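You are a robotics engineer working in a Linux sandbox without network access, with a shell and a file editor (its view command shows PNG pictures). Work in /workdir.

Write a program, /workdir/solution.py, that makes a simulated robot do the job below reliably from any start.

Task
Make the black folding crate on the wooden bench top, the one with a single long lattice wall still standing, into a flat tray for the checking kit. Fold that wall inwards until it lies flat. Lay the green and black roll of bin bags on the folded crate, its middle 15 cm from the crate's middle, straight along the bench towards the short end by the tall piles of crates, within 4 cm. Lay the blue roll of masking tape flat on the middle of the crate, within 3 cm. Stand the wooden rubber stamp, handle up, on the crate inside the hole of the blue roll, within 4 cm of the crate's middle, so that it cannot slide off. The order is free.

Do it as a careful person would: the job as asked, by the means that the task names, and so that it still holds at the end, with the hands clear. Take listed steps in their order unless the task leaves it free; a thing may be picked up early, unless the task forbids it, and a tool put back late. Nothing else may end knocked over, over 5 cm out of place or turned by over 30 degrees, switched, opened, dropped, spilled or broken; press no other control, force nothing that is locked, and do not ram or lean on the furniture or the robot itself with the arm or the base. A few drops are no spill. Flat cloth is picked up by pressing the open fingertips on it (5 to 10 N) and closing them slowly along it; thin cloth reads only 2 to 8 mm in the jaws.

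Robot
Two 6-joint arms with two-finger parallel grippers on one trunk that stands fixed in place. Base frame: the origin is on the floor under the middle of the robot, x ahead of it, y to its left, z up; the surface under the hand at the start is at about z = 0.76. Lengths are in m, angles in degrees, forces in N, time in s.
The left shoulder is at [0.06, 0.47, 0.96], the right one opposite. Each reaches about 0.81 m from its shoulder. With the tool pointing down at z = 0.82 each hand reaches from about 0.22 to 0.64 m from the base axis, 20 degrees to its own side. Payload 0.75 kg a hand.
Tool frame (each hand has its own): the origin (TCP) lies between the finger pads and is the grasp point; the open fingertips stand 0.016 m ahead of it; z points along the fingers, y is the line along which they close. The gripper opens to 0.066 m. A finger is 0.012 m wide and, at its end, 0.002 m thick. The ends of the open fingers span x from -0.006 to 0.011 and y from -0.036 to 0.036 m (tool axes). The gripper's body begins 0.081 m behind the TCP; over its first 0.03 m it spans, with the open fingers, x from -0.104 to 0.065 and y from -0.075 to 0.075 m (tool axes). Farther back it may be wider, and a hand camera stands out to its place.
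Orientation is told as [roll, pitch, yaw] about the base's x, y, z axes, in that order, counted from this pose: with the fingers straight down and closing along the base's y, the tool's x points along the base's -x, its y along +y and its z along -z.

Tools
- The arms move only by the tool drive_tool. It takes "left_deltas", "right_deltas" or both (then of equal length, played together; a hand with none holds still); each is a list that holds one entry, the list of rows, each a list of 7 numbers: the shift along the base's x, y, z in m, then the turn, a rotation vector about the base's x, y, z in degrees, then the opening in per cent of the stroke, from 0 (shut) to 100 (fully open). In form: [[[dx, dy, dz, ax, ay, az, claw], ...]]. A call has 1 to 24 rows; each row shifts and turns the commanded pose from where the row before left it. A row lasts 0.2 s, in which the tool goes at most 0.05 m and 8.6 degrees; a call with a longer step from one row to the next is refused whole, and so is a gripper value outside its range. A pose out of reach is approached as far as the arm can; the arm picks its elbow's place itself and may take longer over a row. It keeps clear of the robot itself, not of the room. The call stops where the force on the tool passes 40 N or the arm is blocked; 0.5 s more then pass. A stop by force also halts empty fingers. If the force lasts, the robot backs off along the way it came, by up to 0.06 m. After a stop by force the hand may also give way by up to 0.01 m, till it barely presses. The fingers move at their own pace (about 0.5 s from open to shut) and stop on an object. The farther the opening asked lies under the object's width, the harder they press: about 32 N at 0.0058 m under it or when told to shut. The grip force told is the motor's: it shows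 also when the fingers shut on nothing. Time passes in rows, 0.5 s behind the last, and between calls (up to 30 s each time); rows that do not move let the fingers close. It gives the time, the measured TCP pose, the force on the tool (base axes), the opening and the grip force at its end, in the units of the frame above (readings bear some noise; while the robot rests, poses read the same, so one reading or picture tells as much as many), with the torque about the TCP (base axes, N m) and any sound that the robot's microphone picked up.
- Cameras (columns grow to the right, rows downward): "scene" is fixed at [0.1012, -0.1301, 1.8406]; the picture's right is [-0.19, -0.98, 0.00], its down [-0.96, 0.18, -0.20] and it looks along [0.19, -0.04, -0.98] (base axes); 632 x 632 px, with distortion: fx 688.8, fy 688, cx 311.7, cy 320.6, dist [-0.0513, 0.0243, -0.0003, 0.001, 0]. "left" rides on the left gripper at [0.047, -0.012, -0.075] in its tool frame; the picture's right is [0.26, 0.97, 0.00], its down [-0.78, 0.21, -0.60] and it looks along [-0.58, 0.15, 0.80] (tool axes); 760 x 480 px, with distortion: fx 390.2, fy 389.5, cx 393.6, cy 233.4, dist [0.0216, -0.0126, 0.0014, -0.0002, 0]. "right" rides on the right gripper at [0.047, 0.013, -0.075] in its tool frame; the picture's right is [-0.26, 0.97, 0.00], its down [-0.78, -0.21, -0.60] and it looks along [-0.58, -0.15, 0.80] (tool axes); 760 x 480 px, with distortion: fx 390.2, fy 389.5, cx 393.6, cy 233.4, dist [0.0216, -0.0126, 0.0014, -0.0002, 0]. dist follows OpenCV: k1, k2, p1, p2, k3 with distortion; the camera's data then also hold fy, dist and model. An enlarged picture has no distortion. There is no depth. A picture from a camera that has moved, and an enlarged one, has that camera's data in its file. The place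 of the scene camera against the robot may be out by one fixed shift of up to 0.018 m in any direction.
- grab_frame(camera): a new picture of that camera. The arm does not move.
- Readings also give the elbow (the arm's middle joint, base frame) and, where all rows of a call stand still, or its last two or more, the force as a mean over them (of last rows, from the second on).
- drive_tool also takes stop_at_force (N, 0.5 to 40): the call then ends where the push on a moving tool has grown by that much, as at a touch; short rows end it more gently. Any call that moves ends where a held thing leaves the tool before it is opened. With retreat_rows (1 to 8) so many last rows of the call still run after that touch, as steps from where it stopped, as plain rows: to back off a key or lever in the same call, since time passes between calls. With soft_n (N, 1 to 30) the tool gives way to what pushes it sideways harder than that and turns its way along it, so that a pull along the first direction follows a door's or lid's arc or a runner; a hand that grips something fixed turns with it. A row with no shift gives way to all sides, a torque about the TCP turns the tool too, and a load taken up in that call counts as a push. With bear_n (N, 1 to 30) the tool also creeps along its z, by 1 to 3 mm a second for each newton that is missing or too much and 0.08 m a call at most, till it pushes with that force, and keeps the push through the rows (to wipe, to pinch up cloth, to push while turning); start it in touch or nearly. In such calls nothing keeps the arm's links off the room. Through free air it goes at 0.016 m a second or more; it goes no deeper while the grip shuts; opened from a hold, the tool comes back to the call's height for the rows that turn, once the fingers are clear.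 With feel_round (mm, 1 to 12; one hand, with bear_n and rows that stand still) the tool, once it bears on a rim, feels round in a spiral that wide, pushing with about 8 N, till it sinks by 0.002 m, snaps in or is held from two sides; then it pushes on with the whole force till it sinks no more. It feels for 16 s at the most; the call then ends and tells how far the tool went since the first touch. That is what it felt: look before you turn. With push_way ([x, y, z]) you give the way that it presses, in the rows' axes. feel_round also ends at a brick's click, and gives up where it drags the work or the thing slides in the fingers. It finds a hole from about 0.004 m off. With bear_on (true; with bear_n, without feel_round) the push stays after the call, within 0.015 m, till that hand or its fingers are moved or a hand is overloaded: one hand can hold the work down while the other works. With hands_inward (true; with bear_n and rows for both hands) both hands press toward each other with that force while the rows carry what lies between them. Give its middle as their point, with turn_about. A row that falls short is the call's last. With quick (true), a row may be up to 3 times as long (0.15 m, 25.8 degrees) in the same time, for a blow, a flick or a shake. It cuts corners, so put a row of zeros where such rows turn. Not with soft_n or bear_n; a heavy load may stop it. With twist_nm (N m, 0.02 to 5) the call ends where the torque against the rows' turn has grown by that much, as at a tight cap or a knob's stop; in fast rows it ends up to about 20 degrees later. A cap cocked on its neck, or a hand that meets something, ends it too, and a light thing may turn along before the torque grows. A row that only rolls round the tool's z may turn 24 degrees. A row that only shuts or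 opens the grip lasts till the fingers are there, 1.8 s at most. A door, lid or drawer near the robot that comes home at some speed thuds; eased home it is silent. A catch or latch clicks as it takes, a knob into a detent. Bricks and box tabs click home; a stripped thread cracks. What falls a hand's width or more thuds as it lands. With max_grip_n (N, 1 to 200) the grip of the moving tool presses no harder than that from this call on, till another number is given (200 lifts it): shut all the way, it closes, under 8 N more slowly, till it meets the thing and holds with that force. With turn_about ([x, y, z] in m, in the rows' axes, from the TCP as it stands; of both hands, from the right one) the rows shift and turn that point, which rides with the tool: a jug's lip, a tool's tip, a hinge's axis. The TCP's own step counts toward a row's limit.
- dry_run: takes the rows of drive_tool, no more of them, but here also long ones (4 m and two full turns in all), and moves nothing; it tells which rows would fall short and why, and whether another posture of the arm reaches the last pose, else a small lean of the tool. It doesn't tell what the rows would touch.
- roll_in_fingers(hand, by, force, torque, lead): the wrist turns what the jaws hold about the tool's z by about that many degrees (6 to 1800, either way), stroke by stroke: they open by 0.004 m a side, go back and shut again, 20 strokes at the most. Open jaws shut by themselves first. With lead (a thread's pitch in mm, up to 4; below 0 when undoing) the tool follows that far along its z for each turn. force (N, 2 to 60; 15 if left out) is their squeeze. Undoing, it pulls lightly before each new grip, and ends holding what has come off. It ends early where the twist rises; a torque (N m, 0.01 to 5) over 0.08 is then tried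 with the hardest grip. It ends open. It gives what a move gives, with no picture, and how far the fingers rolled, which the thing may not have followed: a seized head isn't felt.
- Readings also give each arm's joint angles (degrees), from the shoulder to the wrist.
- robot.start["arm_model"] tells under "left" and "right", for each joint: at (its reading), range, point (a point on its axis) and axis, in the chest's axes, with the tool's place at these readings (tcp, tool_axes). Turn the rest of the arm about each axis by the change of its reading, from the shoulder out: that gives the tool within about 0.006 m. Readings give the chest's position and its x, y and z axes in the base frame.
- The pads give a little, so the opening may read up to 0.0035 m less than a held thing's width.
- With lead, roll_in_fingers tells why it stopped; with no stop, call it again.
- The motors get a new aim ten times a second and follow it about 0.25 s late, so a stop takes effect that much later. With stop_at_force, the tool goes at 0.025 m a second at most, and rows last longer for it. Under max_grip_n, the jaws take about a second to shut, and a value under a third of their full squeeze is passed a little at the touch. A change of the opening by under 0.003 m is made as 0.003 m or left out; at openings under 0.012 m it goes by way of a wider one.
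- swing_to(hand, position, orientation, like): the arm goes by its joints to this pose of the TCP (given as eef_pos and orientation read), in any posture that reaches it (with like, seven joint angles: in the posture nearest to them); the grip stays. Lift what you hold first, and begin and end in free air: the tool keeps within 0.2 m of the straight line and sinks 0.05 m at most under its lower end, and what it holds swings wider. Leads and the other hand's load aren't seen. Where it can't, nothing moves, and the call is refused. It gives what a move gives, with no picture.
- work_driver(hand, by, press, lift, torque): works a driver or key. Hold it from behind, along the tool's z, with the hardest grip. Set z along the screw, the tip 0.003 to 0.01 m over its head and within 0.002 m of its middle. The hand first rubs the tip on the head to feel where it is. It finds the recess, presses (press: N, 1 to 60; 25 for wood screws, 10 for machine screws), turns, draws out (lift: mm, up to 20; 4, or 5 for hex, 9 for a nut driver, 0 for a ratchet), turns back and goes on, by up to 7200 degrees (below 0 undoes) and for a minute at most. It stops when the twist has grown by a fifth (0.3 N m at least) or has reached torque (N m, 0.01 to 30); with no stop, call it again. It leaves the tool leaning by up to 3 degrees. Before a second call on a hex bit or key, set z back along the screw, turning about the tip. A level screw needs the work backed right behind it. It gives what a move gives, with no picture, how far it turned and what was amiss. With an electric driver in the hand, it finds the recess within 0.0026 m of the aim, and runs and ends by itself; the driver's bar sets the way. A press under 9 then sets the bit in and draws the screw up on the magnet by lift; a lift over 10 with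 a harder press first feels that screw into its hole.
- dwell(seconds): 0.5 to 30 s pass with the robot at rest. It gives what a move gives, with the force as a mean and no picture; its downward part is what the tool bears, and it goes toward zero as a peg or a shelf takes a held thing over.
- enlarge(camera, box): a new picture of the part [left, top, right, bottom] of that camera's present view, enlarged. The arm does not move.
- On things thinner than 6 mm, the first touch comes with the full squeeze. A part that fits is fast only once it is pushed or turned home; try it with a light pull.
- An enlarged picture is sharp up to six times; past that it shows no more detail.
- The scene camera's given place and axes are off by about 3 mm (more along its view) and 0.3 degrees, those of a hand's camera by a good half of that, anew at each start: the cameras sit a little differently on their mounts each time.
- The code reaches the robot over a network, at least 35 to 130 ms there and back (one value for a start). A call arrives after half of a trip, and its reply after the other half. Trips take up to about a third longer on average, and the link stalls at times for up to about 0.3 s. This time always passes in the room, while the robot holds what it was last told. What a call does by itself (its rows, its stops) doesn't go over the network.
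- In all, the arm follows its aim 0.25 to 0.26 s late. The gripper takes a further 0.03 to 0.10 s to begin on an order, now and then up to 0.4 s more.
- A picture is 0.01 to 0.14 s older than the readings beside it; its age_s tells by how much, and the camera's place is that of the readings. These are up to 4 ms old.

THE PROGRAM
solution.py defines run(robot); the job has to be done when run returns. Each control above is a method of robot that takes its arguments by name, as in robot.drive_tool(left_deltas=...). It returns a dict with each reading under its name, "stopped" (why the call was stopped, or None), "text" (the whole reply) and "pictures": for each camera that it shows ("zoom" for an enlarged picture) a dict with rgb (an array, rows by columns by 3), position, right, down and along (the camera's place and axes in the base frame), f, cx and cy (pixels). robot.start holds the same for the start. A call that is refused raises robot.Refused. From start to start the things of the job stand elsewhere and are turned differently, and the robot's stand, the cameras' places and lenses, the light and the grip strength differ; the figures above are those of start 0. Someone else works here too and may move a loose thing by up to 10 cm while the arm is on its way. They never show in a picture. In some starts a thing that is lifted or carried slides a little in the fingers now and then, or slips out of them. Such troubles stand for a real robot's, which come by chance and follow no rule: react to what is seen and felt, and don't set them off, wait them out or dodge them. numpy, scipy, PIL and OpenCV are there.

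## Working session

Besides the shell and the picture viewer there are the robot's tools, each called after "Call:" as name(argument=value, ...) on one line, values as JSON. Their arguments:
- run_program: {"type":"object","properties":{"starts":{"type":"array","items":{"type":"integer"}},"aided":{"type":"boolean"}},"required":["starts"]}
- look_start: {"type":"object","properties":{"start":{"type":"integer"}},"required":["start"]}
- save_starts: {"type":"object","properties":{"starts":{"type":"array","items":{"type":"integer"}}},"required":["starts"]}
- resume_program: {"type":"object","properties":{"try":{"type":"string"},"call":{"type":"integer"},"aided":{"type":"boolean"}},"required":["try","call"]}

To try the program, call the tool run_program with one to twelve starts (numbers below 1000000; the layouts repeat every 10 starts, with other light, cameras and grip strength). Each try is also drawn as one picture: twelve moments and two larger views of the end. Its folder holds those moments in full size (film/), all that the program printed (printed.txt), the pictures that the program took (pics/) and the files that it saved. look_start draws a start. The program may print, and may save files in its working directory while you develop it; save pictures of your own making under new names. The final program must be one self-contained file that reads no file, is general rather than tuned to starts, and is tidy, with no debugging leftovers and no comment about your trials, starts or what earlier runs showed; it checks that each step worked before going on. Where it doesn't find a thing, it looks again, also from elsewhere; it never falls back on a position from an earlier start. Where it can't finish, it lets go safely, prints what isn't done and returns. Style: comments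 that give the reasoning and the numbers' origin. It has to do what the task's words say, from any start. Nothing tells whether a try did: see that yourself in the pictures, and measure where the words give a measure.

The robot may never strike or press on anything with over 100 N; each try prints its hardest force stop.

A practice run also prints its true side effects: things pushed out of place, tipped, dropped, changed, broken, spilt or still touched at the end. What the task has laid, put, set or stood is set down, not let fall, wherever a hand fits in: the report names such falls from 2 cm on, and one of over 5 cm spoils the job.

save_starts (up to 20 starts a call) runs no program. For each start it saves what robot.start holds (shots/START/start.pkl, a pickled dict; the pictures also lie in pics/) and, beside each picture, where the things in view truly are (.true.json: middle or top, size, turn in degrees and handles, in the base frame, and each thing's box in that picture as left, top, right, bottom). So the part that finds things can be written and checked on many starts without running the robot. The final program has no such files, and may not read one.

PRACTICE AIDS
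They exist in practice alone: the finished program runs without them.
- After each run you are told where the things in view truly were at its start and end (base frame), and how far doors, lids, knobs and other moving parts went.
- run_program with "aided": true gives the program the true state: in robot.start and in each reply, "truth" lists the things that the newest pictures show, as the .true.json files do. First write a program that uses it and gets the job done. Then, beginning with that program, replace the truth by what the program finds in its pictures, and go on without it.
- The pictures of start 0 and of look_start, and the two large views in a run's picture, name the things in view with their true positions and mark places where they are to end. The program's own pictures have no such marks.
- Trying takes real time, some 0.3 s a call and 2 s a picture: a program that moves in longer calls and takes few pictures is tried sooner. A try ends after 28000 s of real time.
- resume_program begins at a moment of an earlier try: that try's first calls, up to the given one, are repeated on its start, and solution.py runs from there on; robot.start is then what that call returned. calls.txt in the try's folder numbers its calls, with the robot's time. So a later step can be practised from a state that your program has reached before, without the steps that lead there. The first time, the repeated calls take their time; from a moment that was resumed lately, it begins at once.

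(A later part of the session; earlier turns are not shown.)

```bash
mkdir -p /workdir/dev; cd /workdir; cat > dev/lib0.py <<'EOF'
import numpy as np, cv2, pickle, time
from scipy.spatial.transform import Rotation as Rot
R0=np.diag([-1.,1.,-1.])
def rpy(o): return Rot.from_euler('xyz',o,degrees=True).as_matrix()@R0
def rv(v): return Rot.from_rotvec(v,degrees=True).as_matrix()
def torv(R): return Rot.from_matrix(R).as_rotvec(degrees=True)
def lean(az,tilt,spin=0):
    # tool leaning outwards by tilt towards azimuth az, closing across az when spin=0
    return rv([0,0,az])@rv([0,-tilt,0])@rv([0,0,spin])@R0
class Bot:
    def __init__(s,robot):
        s.r=robot; s.st=robot.start; s.claw={'left':100,'right':100}; s.log=[]
    def pose(s,h): return np.array(s.st[h+'_eef_pos']),rpy(s.st[h+'_orientation'])
    def show(s,h,tag=''):
        st=s.st
        print(tag,'t',st['time_s'],st[h+'_eef_pos'],st[h+'_orientation'],'F',st[h+'_wrist_force'],'w',st[h+'_gripper_width'],st[h+'_gripper_force'],'q',st[h+'_joint angles'],st['stopped'])
    def rows(s,h,rows,**kw):
        for i in range(0,len(rows),24):
            s.st=s.r.drive_tool(**{h+'_deltas':[[[float(x) for x in r] for r in rows[i:i+24]]]},**kw)
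            if s.st['stopped']: break
        return s.st
    def shift(s,h,d,w=(0,0,0),step=0.035,turn=7,claw=None,**kw):
        if claw is not None: s.claw[h]=claw
        d=np.array(d,float); w=np.array(w,float)
        n=int(max(1,np.ceil(np.linalg.norm(d)/step),np.ceil(np.linalg.norm(w)/turn)))
        return s.rows(h,[[*(d/n),*(w/n),s.claw[h]]]*n,**kw)
    def go(s,h,p,R=None,it=1,**kw):
        for k in range(it):
            p0,Rc=s.pose(h)
            s.shift(h,np.array(p)-p0,torv(R@Rc.T) if R is not None else (0,0,0),**kw)
            s.show(h,'go %s'%np.round(p,4))
    def snap(s,cam,name,box=None):
        r=s.r.grab_frame(camera=cam) if box is None else s.r.enlarge(camera=cam,box=box)
        pic=r['pictures'][cam if box is None else 'zoom']
        pickle.dump({'pic':pic,'truth':r.get('truth'),'st':{k:v for k,v in s.st.items() if k!='pictures'}},open(name+'.pkl','wb'))
        return r
def project(pic,P):
    P=np.atleast_2d(P)-pic['position']
    x=P@pic['right']/(P@pic['along']); y=P@pic['down']/(P@pic['along'])
    k=pic.get('dist')
    if k is not None:
        r2=x*x+y*y; f=1+k[0]*r2+k[1]*r2*r2+k[4]*r2**3
        x,y=x*f+2*k[2]*x*y+k[3]*(r2+2*x*x), y*f+k[2]*(r2+2*y*y)+2*k[3]*x*y
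    return np.stack([pic['f']*x+pic['cx'],pic.get('fy',pic['f'])*y+pic['cy']],1)
def things(r):
    t=r['truth']
    return t['things'] if isinstance(t,dict) and 'things' in t else t
EOF
cat > dev/e1.py <<'EOF'
def run(robot):
    b=Bot(robot); h='right'
    print(type(robot.start['truth']), str(robot.start['truth'])[:400])
    T={t['name']:t for t in things(robot.start)}
    c=np.array(T['folding crate']['centre'])
    sc=robot.start['pictures']['scene']
    b.go('left',[0.33,0.38,1.08],rpy([0,0,0]))
    print(b.st['text']); print(b.st.keys(), b.st.get('pictures',{}).keys())
    for n,w in (('rubber stamp',50),('masking tape',60),('roll of bin bags',80),('folding crate',230)):
        u,v=project(sc,T[n]['centre'])[0]
        r=b.snap('scene','z_'+n.split()[-1],[int(max(0,u-w)),int(max(0,v-w)),int(min(632,u+w)),int(min(632,v+w))])
    print(r['text']); print({k:v for k,v in r['pictures']['zoom'].items() if k!='rgb'}, r['pictures']['zoom']['rgb'].shape)
    b.shift(h,[0,0,0]); b.show(h,'zero'); b.shift(h,[0,0,0]); b.show(h,'zero')
    b.go(h,[c[0]-0.03,c[1]-0.10,1.05],lean(0,0),it=3); b.snap(h,'a')
    b.go(h,[c[0]+0.02,c[1]-0.0,0.93],lean(0,0),it=3); b.snap(h,'b')
    b.go(h,[c[0]+0.04,c[1]-0.04,0.89],lean(30,15),it=3); b.snap(h,'c')
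    b.go(h,[c[0]+0.04,c[1]+0.08,0.89],lean(45,30),it=3); b.snap(h,'d')
    b.snap('scene','s')
    b.go(h,[c[0]+0.06,c[1]-0.18,0.92],lean(0,10),it=3); b.snap(h,'e')
    b.go(h,[c[0]-0.10,c[1]-0.10,1.02],lean(0,0),it=1)
    b.go(h,[c[0]-0.16,c[1]-0.10,1.0],lean(90,0),it=3); b.snap(h,'f')
    b.snap('scene','s2')
EOF
cat dev/lib0.py dev/e1.py > solution.py
```

```text
(no output)
```

Call:
run_program(starts=[0], aided=true)

```text
start 0: the program ran to its end; ended at 30 s after 34 calls; force stops 0; side effects: none; picture: runs/002_start0/film.png
truly, at the start (base frame, m): side flap middle [0.247, -0.145, 0.858], turned to 90.0 degrees (shut 0.0, open 90.0); roll of bin bags middle [0.552, -0.326, 0.829], turned 0.0 degrees; folding crate middle [0.432, -0.145, 0.782], turned -90.0 degrees; masking tape middle [0.537, 0.005, 0.814], turned -90.0 degrees; rubber stamp middle [0.552, -0.145, 0.841], turned -90.0 degrees; end flap middle [0.432, 0.058, 0.777], turned to -0.0 degrees (shut 0.0, open 90.0); release bar middle [0.432, -0.003, 0.779], slid to -0.0 (shut 0.0, open 0.007); end flap middle [0.432, -0.348, 0.777], turned to -0.0 degrees (shut 0.0, open 90.0); side flap middle [0.537, -0.145, 0.794], turned to -0.0 degrees (shut 0.0, open 90.0); release bar middle [0.432, -0.287, 0.779], slid to -0.0 (shut 0.0, open 0.007); red tape scrap middle [0.562, 0.222, 0.765], its own corners [[0.589, 0.25, 0.774], [0.526, 0.204, 0.76], [0.535, 0.191, 0.76], [0.596, 0.243, 0.761]], 97% lying open; clamshell lid middle [0.78, 0.111, 1.026], turned to 180.0 degrees (shut 0.0, open 180.0); clamshell lid middle [0.78, 0.111, 1.031], turned to 180.0 degrees (shut 0.0, open 180.0); clamshell lid middle [0.78, 0.111, 1.02], turned to 180.0 degrees (shut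 0.0, open 180.0); clamshell lid middle [0.78, 0.111, 1.037], turned to 180.0 degrees (shut 0.0, open 180.0); clamshell lid middle [0.78, 0.111, 1.043], turned to 180.0 degrees (shut 0.0, open 180.0)
truly, at the end (base frame, m): side flap middle [0.247, -0.145, 0.858], turned to 90.0 degrees (shut 0.0, open 90.0); roll of bin bags middle [0.552, -0.326, 0.829], turned 0.0 degrees; folding crate middle [0.432, -0.145, 0.782], turned -90.0 degrees; masking tape middle [0.537, 0.005, 0.814], turned -90.0 degrees; rubber stamp middle [0.552, -0.145, 0.841], turned -90.0 degrees; release bar middle [0.432, -0.287, 0.779], slid to -0.0 (shut 0.0, open 0.007); end flap middle [0.432, -0.348, 0.777], turned to -0.0 degrees (shut 0.0, open 90.0); side flap middle [0.537, -0.145, 0.794], turned to -0.0 degrees (shut 0.0, open 90.0); release bar middle [0.432, -0.003, 0.779], slid to -0.0 (shut 0.0, open 0.007); marker pen middle [0.4, 0.55, 0.769], turned 0.0 degrees; spent backing paper middle [0.575, 0.379, 0.772], its own corners [[0.541, 0.487, 0.76], [0.511, 0.36, 0.801], [0.588, 0.348, 0.805], [0.619, 0.49, 0.761]], 52% lying open; end flap middle [0.432, 0.058, 0.777], turned to -0.0 degrees (shut 0.0, open 90.0); red tape scrap middle [0.562, 0.222, 0.765], its own corners [[0.589, 0.25, 0.774], [0.526, 0.204, 0.76], [0.535, 0.191, 0.76], [0.596, 0.243, 0.761]], 97% lying open
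truly, parts that move: side flap turns from 0 (shut) to 90 (open) degrees: 90 at the start, 90 to 90 on the way, 90 at the end; end flap turns from 0 (shut) to 90 (open) degrees: -0 at the start, -0 to -0 on the way, -0 at the end; release bar slides from 0 (shut) to 7 (open) mm: -0 at the start, -0 to -0 on the way, -0 at the end; end flap turns from 0 (shut) to 90 (open) degrees: -0 at the start, -0 to -0 on the way, -0 at the end; side flap turns from 0 (shut) to 90 (open) degrees: -0 at the start, -0 to -0 on the way, -0 at the end; clamshell lid turns from 0 (shut) to 180 (open) degrees: 180 at the start, 180 to 180 on the way, 180 at the end; clamshell lid turns from 0 (shut) to 180 (open) degrees: 180 at the start, 180 to 180 on the way, 180 at the end; clamshell lid turns from 0 (shut) to 180 (open) degrees: 180 at the start, 180 to 180 on the way, 180 at the end
0.4493, -0.1503, 0.9289] [-0.3, 0.5, -0.1] F [-13.7, -12.0, -1.8] w 0.066 0.1 q [39.4, 32.3, 0.0, 67.9, 0.1, 80.4, 39.4] None
go [ 0.452 -0.145  0.93 ] t 11.0 [0.4544, -0.1435, 0.93] [0.3, -0.2, -0.1] F [-17.2, -14.1, -4.3] w 0.066 0.0 q [39.6, 33.4, 0.0, 65.9, 0.1, 80.5, 39.6] None
go [ 0.452 -0.145  0.93 ] t 11.8 [0.4529, -0.1434, 0.9284] [0.1, 0.0, -0.1] F [6.7, 3.9, 5.7] w 0.066 0.0 q [39.7, 33.4, 0.0, 66.1, 0.1, 80.5, 39.7] None
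go [ 0.472 -0.185  0.89 ] t 13.6 [0.4691, -0.1847, 0.8761] [0.0, -13.0, 30.0] F [14.8, 11.2, -3.1] w 0.066 0.2 q [35.3, 26.0, 0.0, 90.2, -1.5, 50.9, 6.1] None
go [ 0.472 -0.185  0.89 ] t 14.4 [0.4711, -0.1847, 0.8891] [0.3, -15.0, 29.9] F [14.9, 11.4, -2.4] w 0.066 0.1 q [35.2, 24.2, 0.0, 90.9, -1.4, 50.0, 5.9] None
go [ 0.472 -0.185  0.89 ] t 15.2 [0.471, -0.1851, 0.8896] [0.1, -15.3, 30.5] F [3.2, 2.5, -4.7] w 0.066 0.1 q [35.2, 24.0, 0.0, 91.2, -1.6, 49.7, 5.5] None
go [ 0.472 -0.065  0.89 ] t 17.0 [0.4739, -0.0696, 0.9026] [0.1, -31.2, 44.4] F [-12.3, -11.8, 1.2] w 0.066 0.0 q [44.0, 29.0, 0.0, 84.5, 0.5, 35.3, -0.9] None
go [ 0.472 -0.065  0.89 ] t 17.9 [0.4724, -0.0645, 0.8901] [0.0, -30.2, 45.1] F [-12.5, -12.4, 0.1] w 0.066 0.1 q [44.4, 30.8, 0.0, 83.6, 0.7, 35.4, -1.2] None
go [ 0.472 -0.065  0.89 ] t 18.7 [0.4721, -0.064, 0.8902] [-0.1, -30.2, 45.3] F [-12.6, -12.2, -0.3] w 0.066 0.0 q [44.4, 30.9, 0.0, 83.5, 0.7, 35.5, -1.3] None
go [ 0.492 -0.325  0.92 ] t 21.2 [0.4909, -0.3203, 0.9073] [-0.7, -8.2, 0.4] F [0.0, -0.7, -8.8] w 0.066 0.2 q [20.7, 19.2, 0.0, 94.2, -4.0, 59.3, 22.1] None
go [ 0.492 -0.325  0.92 ] t 22.1 [0.4944, -0.325, 0.9229] [-0.2, -10.1, -0.3] F [12.6, 6.6, -2.6] w 0.066 0.1 q [20.0, 17.3, 0.0, 94.1, -4.2, 59.3, 22.2] None
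go [ 0.492 -0.325  0.92 ] t 22.9 [0.4925, -0.326, 0.9218] [0.0, -10.2, 0.1] F [15.7, 5.9, -0.9] w 0.066 0.1 q [19.9, 16.8, 0.0, 95.0, -4.0, 58.7, 21.6] None
go [ 0.332 -0.245  1.02 ] t 24.9 [0.3341, -0.2476, 1.0221] [-0.9, -0.8, -0.4] F [0.6, 0.5, -7.7] w 0.066 0.0 q [39.7, -0.7, 0.0, 98.2, -1.2, 82.5, 40.2] None
go [ 0.272 -0.245  1.   ] t 28.2 [0.273, -0.2417, 1.0069] [3.0, -0.3, 89.5] F [10.7, 10.0, 2.9] w 0.066 0.1 q [45.5, -6.6, 0.0, 107.9, 2.4, 80.7, -44.5] None
go [ 0.272 -0.245  1.   ] t 29.1 [0.2693, -0.2451, 1.0006] [0.3, -0.3, 90.6] F [10.0, 8.2, 3.6] w 0.066 0.1 q [46.8, -8.6, 0.0, 111.1, 0.4, 77.4, -44.0] None
go [ 0.272 -0.245  1.   ] t 29.9 [0.2704, -0.2465, 1.0003] [-0.3, 0.1, 90.2] F [0.0, 1.0, -2.7] w 0.066 0.0 q [46.9, -8.6, 0.0, 111.3, -0.3, 77.3, -43.3] None
```

```bash
cd /workdir; ls runs/002_start0 runs/002_start0/*/; head -c 4500 runs/002_start0/printed.txt; head -5 runs/002_start0/calls.txt
```

```text
runs/002_start0:
a.pkl
b.pkl
c.pkl
calls.txt
d.pkl
e.pkl
f.pkl
film
film.png
pics
printed.txt
s.pkl
s2.pkl
solution.py
z_bags.pkl
z_crate.pkl
z_stamp.pkl
z_tape.pkl

runs/002_start0/film/:
00_0s.png
01_7s.png
02_7s.png
03_12s.png
04_17s.png
05_19s.png
06_19s.png
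07_25s.png
08_30s.png
09_30s.png
10_30s.png
11_30s.png

runs/002_start0/pics/:
000_left.json
000_left.png
000_right.json
000_right.png
000_scene.json
000_scene.png
002_zoom.json
002_zoom.png
003_zoom.json
003_zoom.png
004_zoom.json
004_zoom.png
005_zoom.json
005_zoom.png
012_right.json
012_right.png
017_right.json
017_right.png
021_right.json
021_right.png
026_right.json
026_right.png
027_scene.json
027_scene.png
031_right.json
031_right.png
037_right.json
037_right.png
039_scene.json
039_scene.png
<class 'list'> [{'name': 'side flap', 'centre': [0.247, -0.145, 0.858], 'handles': [[0.247, -0.145, 0.923]], 'moves': 'turns', 'axis': [0.0, -1.0, 0.0], 'pivot': [0.255, -0.145, 0.786], 'now': 90.0, 'shut_open': [0.0, 90.0]}, {'name': 'roll of bin bags', 'centre': [0.552, -0.326, 0.829], 'size': [0.19, 0.05, 0.053], 'yaw': 0.0, 'tilt': 2, 'foot_top_z': [0.801, 0.856]}, {'name': 'folding crate', 'centre': [0.432,
go [0.33 0.38 1.08] t 2.6 [0.3321, 0.3766, 1.0847] [-0.5, 0.4, 0.1] F [12.5, -4.5, 5.5] w 0.066 0.0 q [18.5, -13.3, 0.0, 99.7, 0.7, 93.8, 18.6] None
time_s: 2.6
left_eef_pos: [0.3321, 0.3766, 1.0847]
left_orientation: [-0.5, 0.4, 0.1]
left_wrist_force: [12.5, -4.5, 5.5]
left_ft_torque: [-0.04, -0.29, 0.02]
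left_gripper_width: 0.066
left_gripper_force: 0.0
left_joint angles: [18.5, -13.3, 0.0, 99.7, 0.7, 93.8, 18.6]
left_elbow: [0.05, 0.473, 1.2659]
right_eef_pos: [0.3896, -0.4188, 1.1137]
right_orientation: [-0.1, 0.5, 0.1]
right_wrist_force: [4.9, 1.5, 4.5]
right_ft_torque: [-0.12, 0.3, -0.02]
right_gripper_width: 0.066
right_gripper_force: 0.1
right_joint angles: [8.9, -3.8, 0.0, 84.1, 0.0, 100.2, 8.7]
right_elbow: [0.0989, -0.4641, 1.2631]
left joints allow a turn about the tool's z of: [190.0, -150.0]
chest position: [-0.0001, 0.0, 0.9602]
chest axes: [[1.0, 0.0, 0.0], [0.0, 1.0, 0.0], [0.0, 0.0, 1.0]]
dict_keys(['stopped', 'text', 'time_s', 'left_eef_pos', 'left_orientation', 'left_wrist_force', 'left_ft_torque', 'left_gripper_width', 'left_gripper_force', 'left_joint angles', 'left_elbow', 'right_eef_pos', 'right_orientation', 'right_wrist_force', 'right_ft_torque', 'right_gripper_width', 'right_gripper_force', 'right_joint angles', 'right_elbow', "left joints allow a turn about the tool's z of", 'chest position', 'chest axes', 'truth', 'pictures']) dict_keys([])
1.35 times; it has an f, cx and cy of its own
{'position': array([ 0.1012, -0.1301,  1.8406]), 'right': array([-0.1883, -0.9821,  0.    ]), 'down': array([-0.9632,  0.1847, -0.1952]), 'along': array([ 0.1917, -0.0368, -0.9808]), 'f': 932.5, 'cx': 358.9, 'cy': 414.9, 'age_s': 0.099} (632, 632, 3)
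zero t 4.0 [0.3895, -0.4189, 1.1136] [-0.1, 0.6, 0.1] F [3.8, 0.5, 3.7] w 0.066 0.1 q [8.8, -3.8, 0.0, 84.2, 0.0, 100.2, 8.7] None
zero t 4.8 [0.3895, -0.4189, 1.1135] [-0.1, 0.6, 0.1] F [3.4, 0.6, 3.9] w 0.066 0.1 q [8.8, -3.8, 0.0, 84.2, 0.0, 100.2, 8.7] None
go [ 0.402 -0.245  1.05 ] t 6.7 [0.3978, -0.2467, 1.0519] [-0.5, 0.2, 0.1] F [-13.2, -8.6, -5.9] w 0.066 0.0 q [33.6, 9.1, 0.0, 79.9, -0.3, 91.4, 33.4] None
go [ 0.402 -0.245  1.05 ] t 7.6 [0.4029, -0.2433, 1.0496] [-0.1, -0.4, 0.0] F [-7.1, -4.2, -1.6] w 0.066 0.0 q [33.6, 9.9, 0.0, 79.3, -0.3, 90.5, 33.6] None
go [ 0.402 -0.245  1.05 ] t 8.4 [0.4037, -0.2441, 1.0496] [0.1, -0.3, 0.0] F [-6.8, -3.4, -2.4] w 0.066 0.0 q [33.3, 9.9, 0.0, 79.3, 0.0, 90.5, 33.3] None
go [ 0.452 -0.145  0.93 ] t 10.2 [0.4493, -0.1503, 0.9289] [-0.3, 0.5, -0.1] F [-13.7, -12.0, -1.8] w 0.066 0.1 q [39.4, 32.3, 0.0, 67.9, 0.1, 80.4, 39.4] None
go [ 0.452 -0.145  0.93 ] t 11.0 [0.4544, -0.1435, 0.93] [0.3, -0.2, -0.1] F [-17.2, -14.1, -4.3] w 0.066 0.0 q [39.6, 33.4, 0.0, 65.9, 0.1, 80.5, 39.6] None
go [ 0.452 -0.145  0.93 ] t 11.8 [0.4529, -0.1434, 0.9284] [0.1, 0.0, -0.1] F [6.7, 3.9, 5.7] w 0.066 0.0 q [39.7, 33.4, 0.0, 66.1, 0.1, 80.5, 39.7] None
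go [ 0.472 -0.185  0.89 ] t 13.6 [0.4691, -0.1847, 0.8761] [0.0, -13.0, 30.0] F [14.8, 11.2, -3.1] w 0.066 0.2 q [35.3, 26.0, 0.0, 90.2, -1.5, 50.9, 6.1] None
go [ 0.472 -0.185  0.89 ] t 14.4 [0.4711, -0.1847, 0.8891] [0.3, -15.0, 29.9] F [14.9, 11.4, -2.4] w 0.066 0.1 q [35.2, 24.2, 0.0, 90.9, -1.4, 50.0, 5.9] None
go [ 0.472 -0.185  0.89 ] t 15.2 [0.471, -0.1851, 0.8896] [0.1, -15.3, 30.5] F [3.2, 2.5, -4.7] w 0.066 0.1 q [35.2, 24.0, 0.0, 91.2, -1.6, 49.7, 5.5] None
go [ 0.472 -0.065  0.89 ] t 17.0 [0.4739, -0.0696, 0.9026] [0.1, -31.2, 44.4] F [-12.3, -11.8, 1.2] w 0.066 0.0 q [44.0, 29.0, 0.0, 84.5, 0.5, 35.3, -0.9] None
go [ 0.472 -0.065  0.89 ] t 17.9 [0.4724, -0.0645, 0.8901] [0.0, -30.2, 45.1] F [-12.5, -12.4, 0.1] w 0.066 0.1 q [44.4, 30.8, 0.0, 83.6, 0.7, 35.4, -1.2] None
go [ 0.472 -0.065  0.89 ] t 18.7 [0.4721, -0.064, 0.8902] [-0.1, -30.2, 45.3] F [-12.6, -12.2, -0.3] w 0.066 0.0 q [44.4, 30.9, 0.0, 83.5, 0.7, 35.5, -1.3] None
go [ 0.492 -0.325  0.92 ] t 21.2 [0.4909, -0.3203, 0.9073] [-0.7, -8.2, 0.4] F [0.0, -0.7, -8.8] w 0.066 0.2 q [20.7, 19.2, 0.0, 94.2, -4.0, 59.3, 22.1] None
go [ 0.492 -0.325  0.92 ] t 22.1 [0.4944, -0.325, 0.9229] [-0.2, -10.1, -0.3] F1 2.6 s drive_tool
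2 2.8 s enlarge
3 2.9 s enlarge
4 3.0 s enlarge
5 3.2 s enlarge
```

View /workdir/runs/002_start0/film.png

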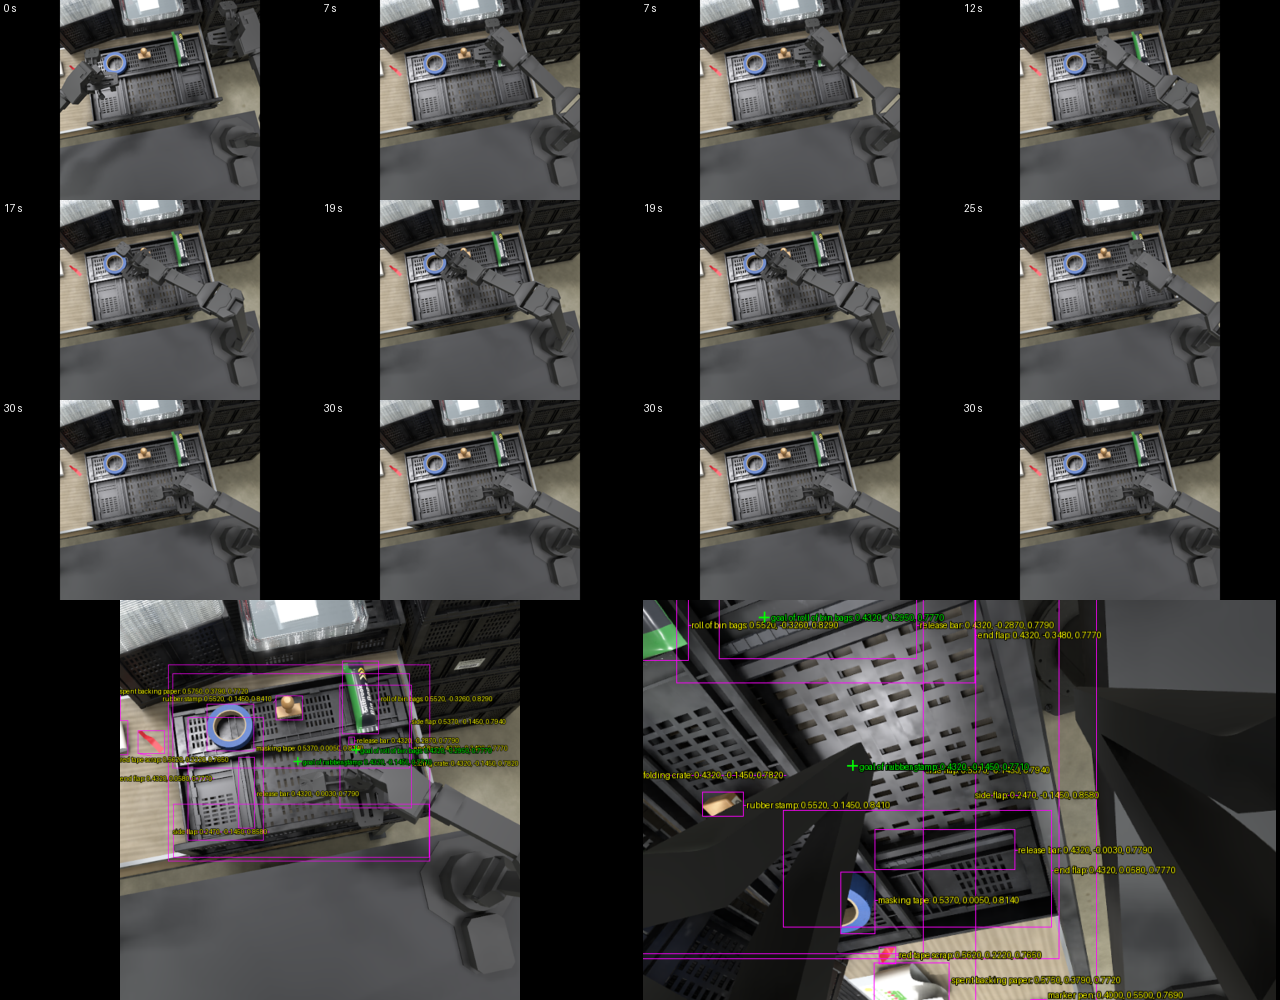

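```bash
cd /workdir; cat > dev/mont.py <<'EOF'
import sys
from PIL import Image
def mont(files,out,cols=2,scale=1.0):
    ims=[Image.open(f).convert('RGB') if isinstance(f,str) else Image.fromarray(f) for f in files]
    w=max(i.width for i in ims); h=max(i.height for i in ims)
    W=Image.new('RGB',(w*cols,h*((len(ims)+cols-1)//cols)))
    for k,i in enumerate(ims): W.paste(i,((k%cols)*w,(k//cols)*h))
    if scale!=1: W=W.resize((int(W.width*scale),int(W.height*scale)),Image.LANCZOS)
    W.save(out)
if __name__=='__main__': mont(sys.argv[4:],sys.argv[1],int(sys.argv[2]),float(sys.argv[3]))
EOF
P=runs/002_start0/pics; python3 dev/mont.py pics/a.png 2 1 $P/00[2345]_zoom.png; python3 dev/mont.py pics/b.png 2 1 $P/012_right.png $P/017_right.png $P/021_right.png $P/026_right.png $P/031_right.png $P/037_right.png
```

```text
(no output)
```

View /workdir/pics/a.png

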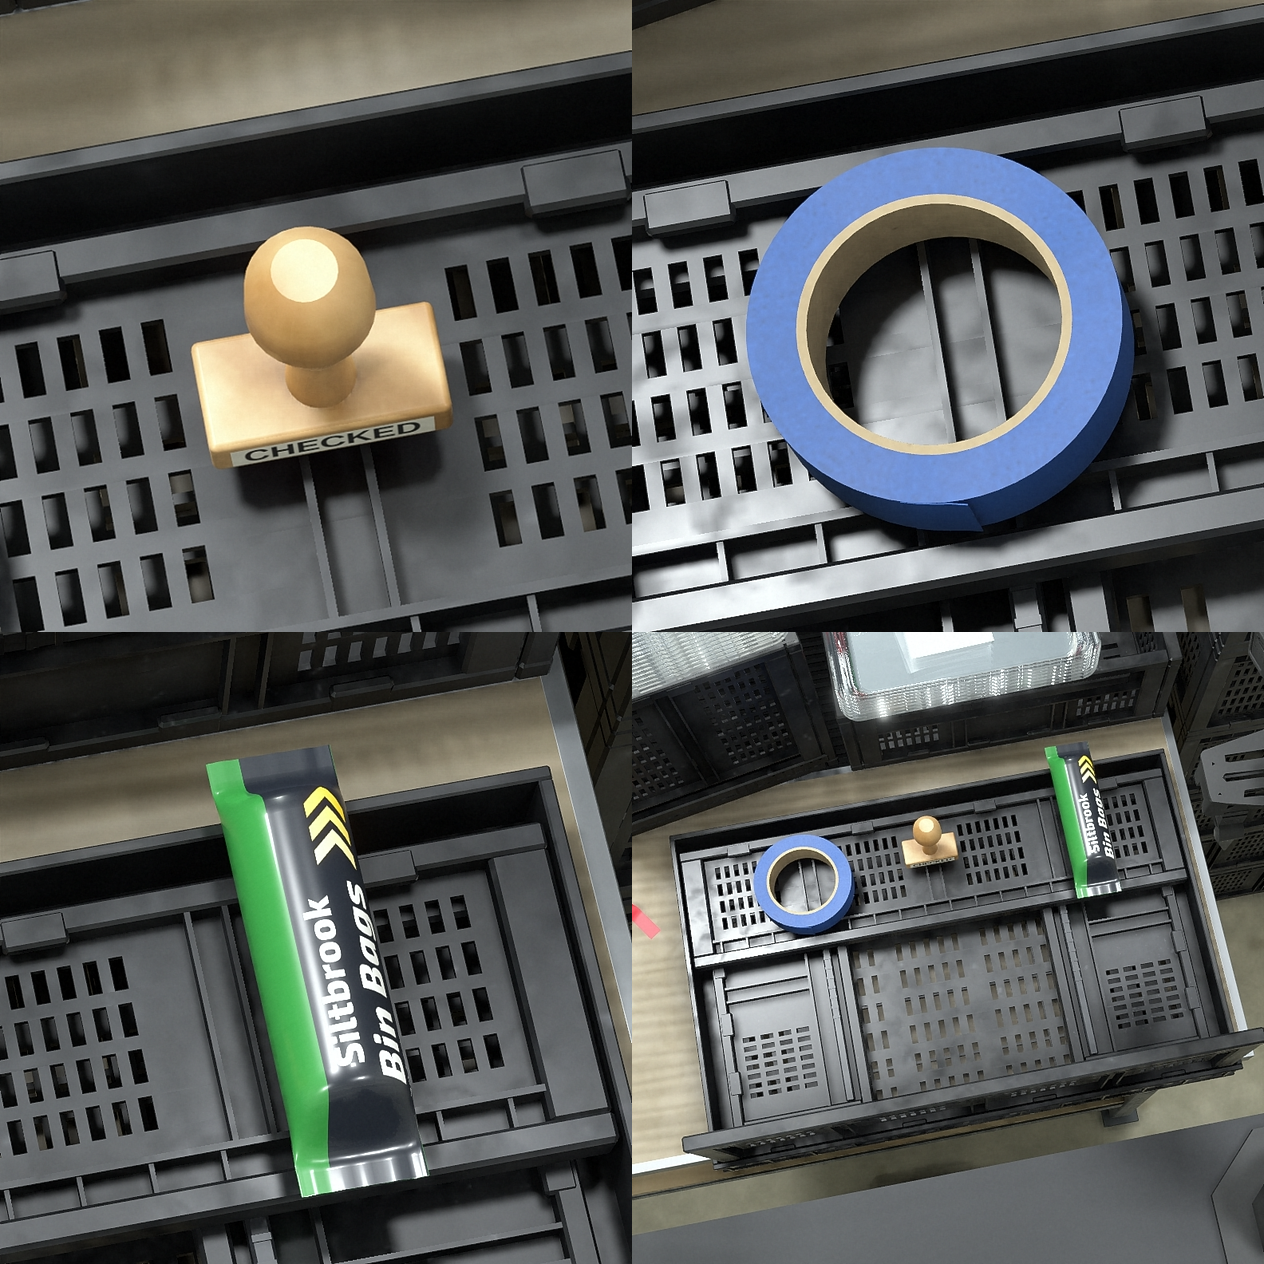

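View /workdir/pics/b.png

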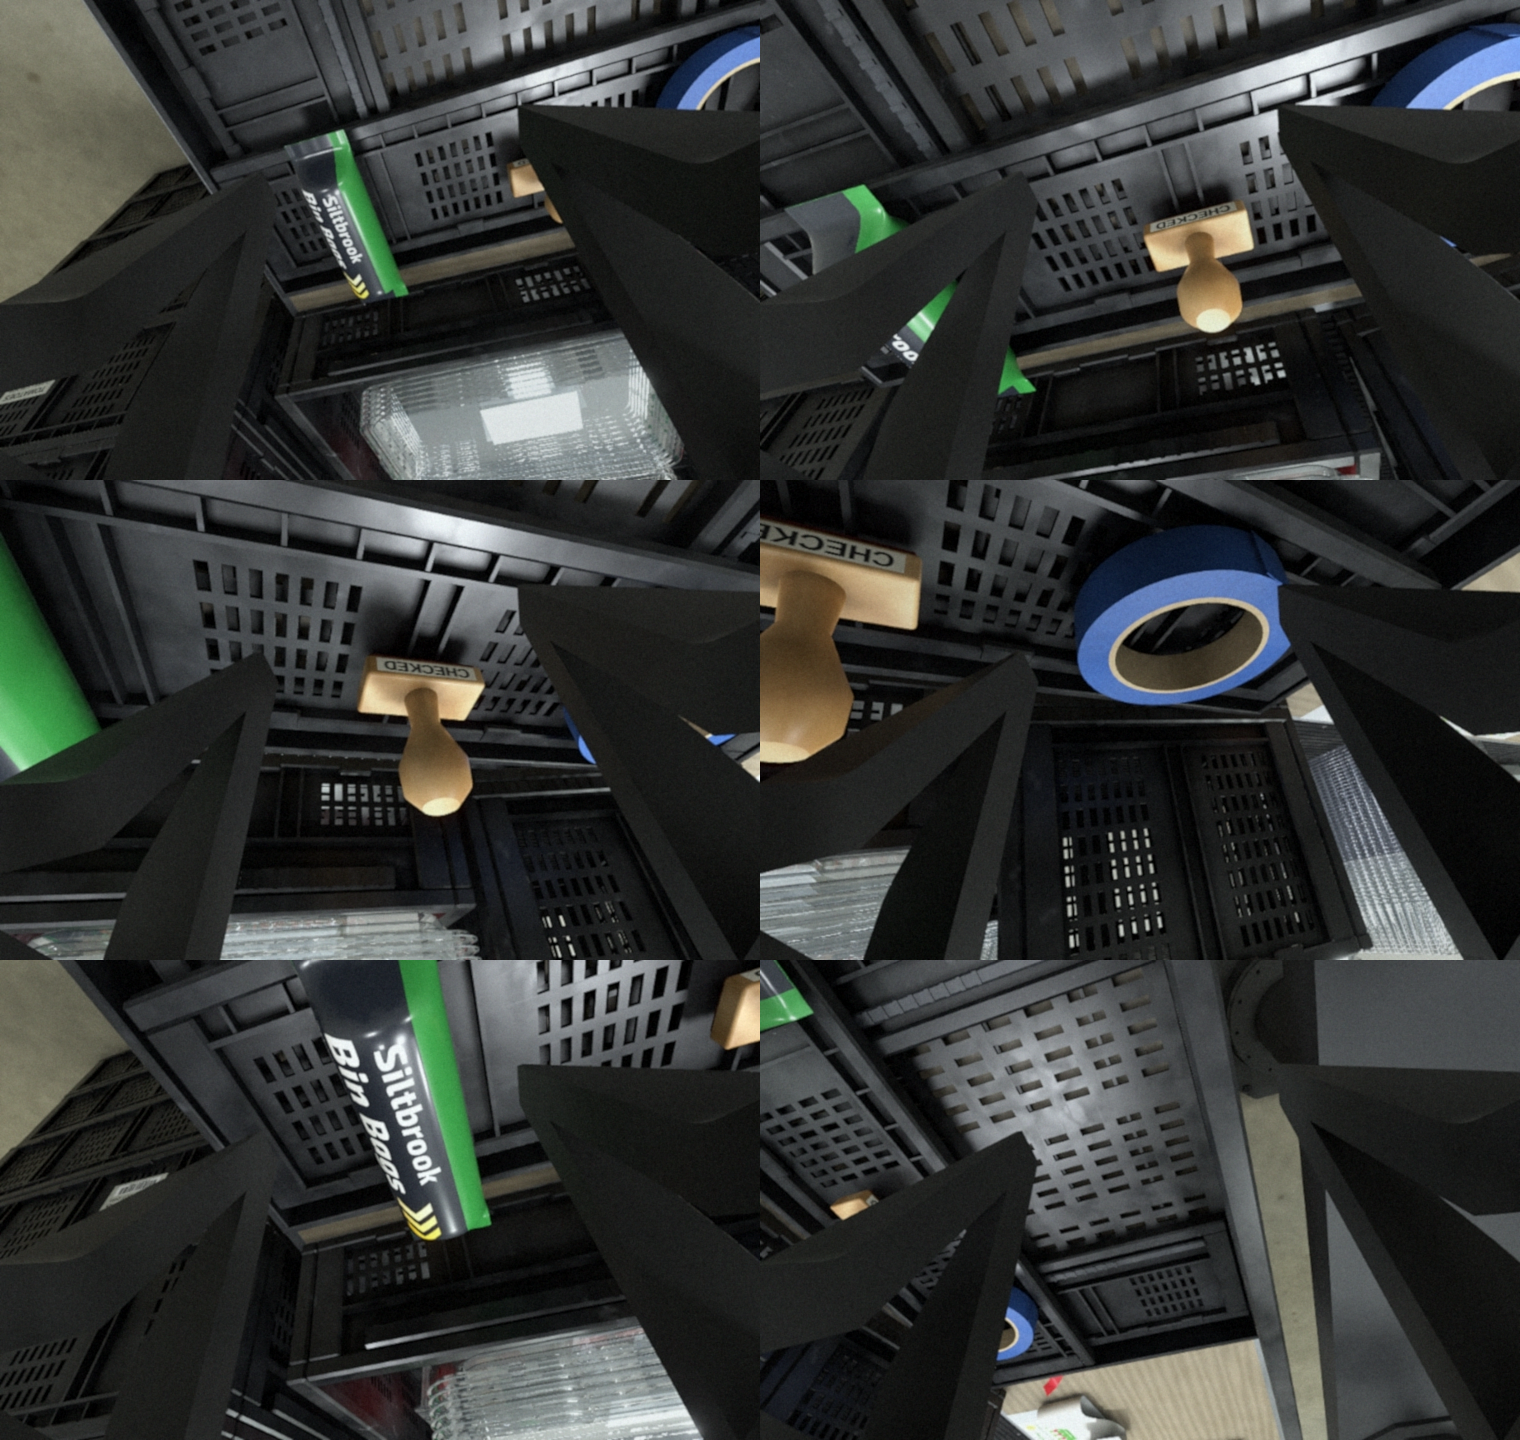

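```bash
cd /workdir; cat > dev/calib.py <<'EOF'
import sys; sys.path.insert(0,'dev')
from lib0 import *
import json, itertools
from scipy.optimize import least_squares
np.set_printoptions(precision=4,suppress=True,linewidth=160)
def moved(pic,x,about=None):
    R=Rot.from_rotvec(x[3:6]).as_matrix(); q=dict(pic)
    about=pic['position'] if about is None else about
    q['position']=about+R@(pic['position']-about)+x[:3]
    for k in('right','down','along'): q[k]=R@pic[k]
    return q
def corners(t):
    c=np.array(t['centre']); s=np.array(t['size'])/2
    return c+np.array(list(itertools.product([-1,1],repeat=3)))*s@rv([0,0,t['yaw']]).T
if __name__=='__main__':
  for s in range(20):
    d=pickle.load(open(f'shots/{s}/start.pkl','rb'))
    for cam in ['scene','right','left']:
        pic=d['pictures'][cam]
        T=[t for t in json.load(open(f'shots/{s}/pics/000_{cam}.true.json'))['things'] if t['name'] in('folding crate','masking tape','rubber stamp','roll of bin bags')]
        about=None if cam=='scene' else np.array(d[cam+'_eef_pos'])
        out=[]
        for t in T:
            uv=project(pic,corners(t)); out.append(np.round(np.r_[uv.min(0),uv.max(0)]-t['box']).astype(int).tolist())
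        if s<6: print(s,cam,[t['name'][-5:] for t in T],out)
EOF
python3 dev/calib.py
```

```text
0 scene [' bags', 'crate', ' tape', 'stamp'] [[0, -13, 3, 2], [2, -4, 0, -4], [-3, -8, 7, 3], [-3, -10, 1, -1]]Traceback (most recent call last):
  File "/workdir/dev/calib.py", line 24, in <module>
    uv=project(pic,corners(t)); out.append(np.round(np.r_[uv.min(0),uv.max(0)]-t['box']).astype(int).tolist())
                                                                               ~^^^^^^^
KeyError: 'box'
```

```bash
cd /workdir; cat > dev/rect.py <<'EOF'
import sys; sys.path.insert(0,'dev')
from lib0 import *
from mont import mont
def ortho(pic,c,z,res=0.0005,ext=(-0.23,0.23,-0.33,0.33),yaw=0):
    xs=np.arange(ext[1],ext[0],-res); ys=np.arange(ext[3],ext[2],-res)
    X,Y=np.meshgrid(xs,ys,indexing='ij')
    P=np.stack([X,Y,0*X],-1).reshape(-1,3)@rv([0,0,yaw]).T+[c[0],c[1],z]
    uv=project(pic,P).astype(np.float32).reshape(*X.shape,2)
    return cv2.remap(pic['rgb'],uv[...,0],uv[...,1],cv2.INTER_CUBIC)
if __name__=='__main__':
    L=lambda n: pickle.load(open(f'runs/002_start0/{n}.pkl','rb'))
    c=[0.432,-0.145]
    ims=[ortho(L(n)['pic'],c,0.797,0.001) for n in ['z_crate','a','b','c','d','e']]
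    for im in ims:
        cv2.rectangle(im,(30,30),(630,430),(255,0,0),1); cv2.drawMarker(im,(330,110),(255,0,0)); cv2.drawMarker(im,(180,125),(255,0,0))
    mont(ims,'pics/a.png',2)
EOF
python3 dev/rect.py
```

```text
(no output)
```

View /workdir/pics/a.png

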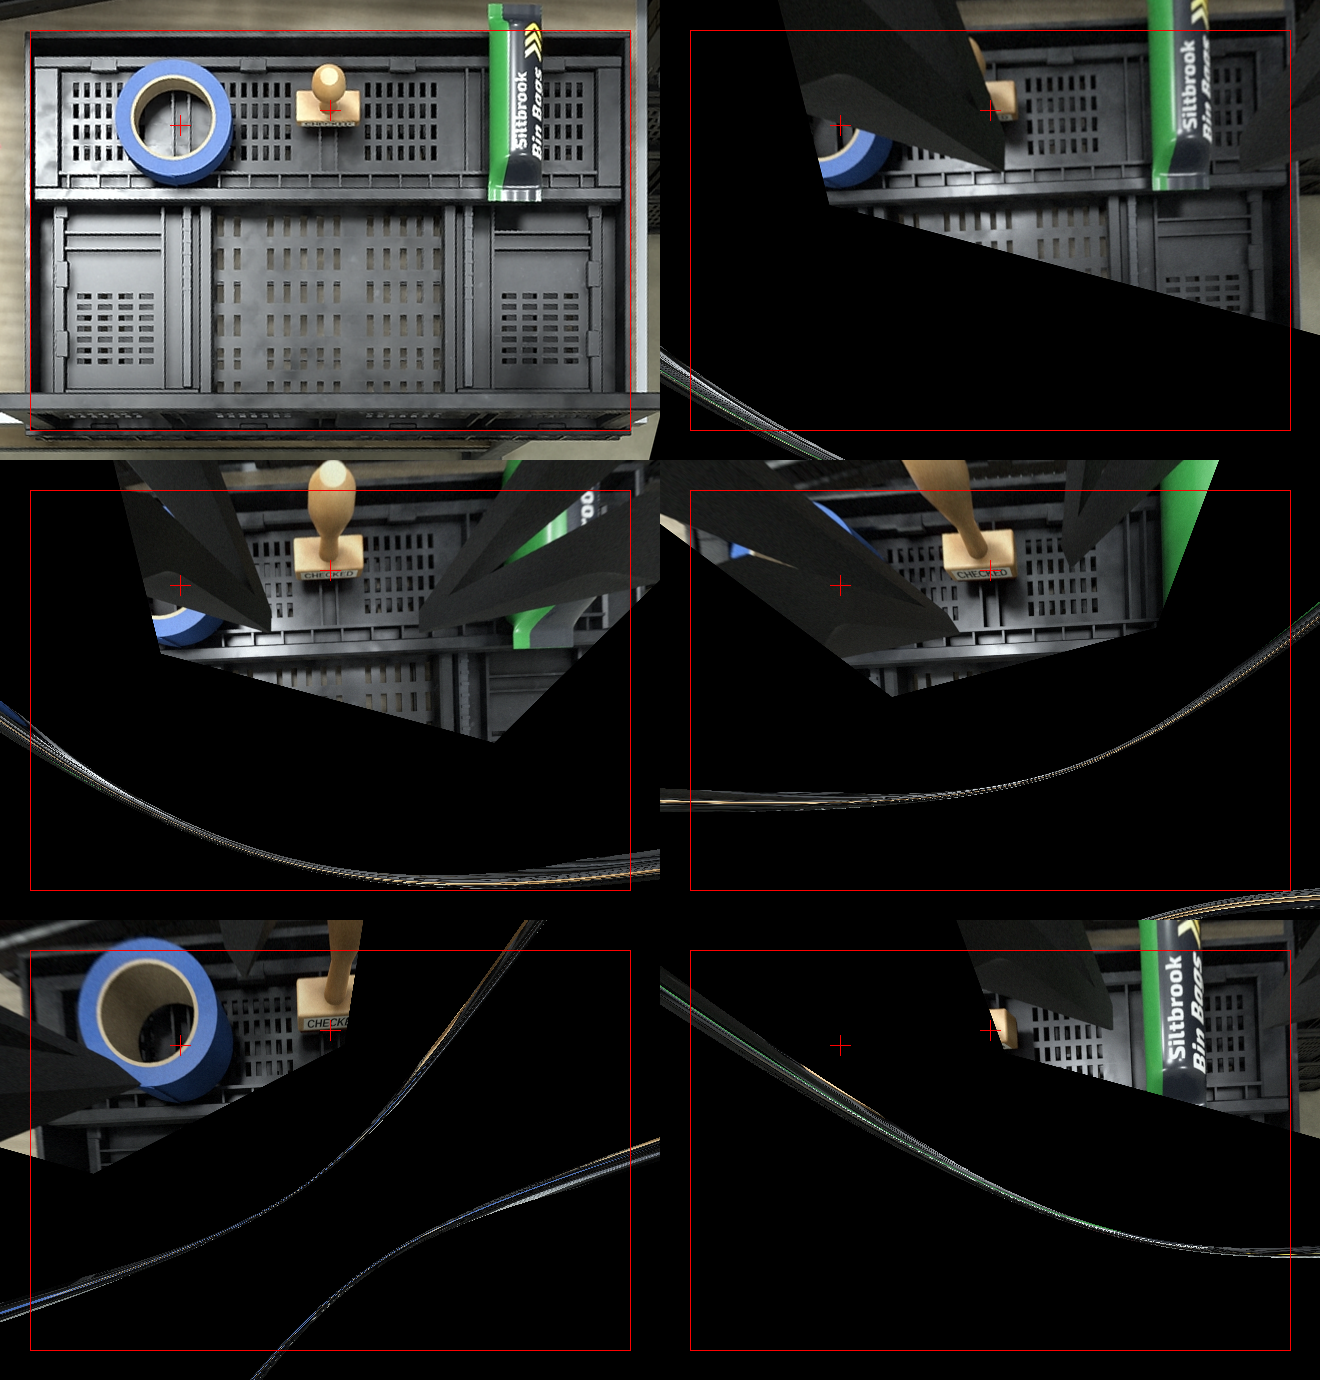

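```bash
cd /workdir; cat > dev/e2.py <<'EOF'
def flap(b):
    r=b.r.grab_frame(camera='scene')
    f=sorted([t for t in things(r) if t['name']=='side flap'],key=lambda t:t['centre'][0])[0]
    c=[t for t in things(r) if t['name']=='folding crate'][0]
    print('   flap',f['now'],f['centre'],f['handles'],'crate',c['centre'],c['yaw'], [l for l in b.st['text'].split('\n') if 'sound' in l or 'hear' in l])
def quad(b,c,tag):
    sc=b.r.start['pictures']['scene']
    for i,(dx,dy) in enumerate([(0.1,0.2),(0.1,0),(0.1,-0.2),(-0.1,0.2),(-0.1,0),(-0.1,-0.2)]):
        u,v=project(sc,c+[dx,dy,0])[0]; w=0.15*sc['f']/(sc['position'][2]-0.8)
        b.snap('scene',f'{tag}{i}',[int(max(0,u-w)),int(max(0,v-w)),int(min(632,u+w)),int(min(632,v+w))])
def run(robot):
    b=Bot(robot); h='right'
    T={t['name']:t for t in things(robot.start)}
    c=np.array(T['folding crate']['centre'])
    b.go('left',[0.33,0.42,1.08],rpy([0,0,0]))
    b.go(h,[0.25,-0.58,1.12],lean(0,0))
    quad(b,c,'up')
    y=c[1]-0.08
    b.go(h,[c[0]-0.185,y,1.0],lean(90,0),it=2)
    b.go(h,[c[0]-0.185,y,0.915],lean(90,0),it=2); b.snap(h,'a'); flap(b)
    for a in range(10,100,10):
        r=0.135; t=np.radians(a)
        b.go(h,[c[0]-0.177+r*np.sin(t)-0.0,y,max(0.825,0.786+r*np.cos(t)-0.005)],lean(90,0)); flap(b)
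        if a in(30,60): b.snap(h,'w%d'%a)
        if a==60: break
    b.shift(h,[0,0,0.15]); flap(b)
    b.go(h,[0.25,-0.58,1.12],lean(0,0)); flap(b)
    quad(b,c,'down')
EOF
cat dev/lib0.py dev/e2.py > solution.py
```

```text
(no output)
```

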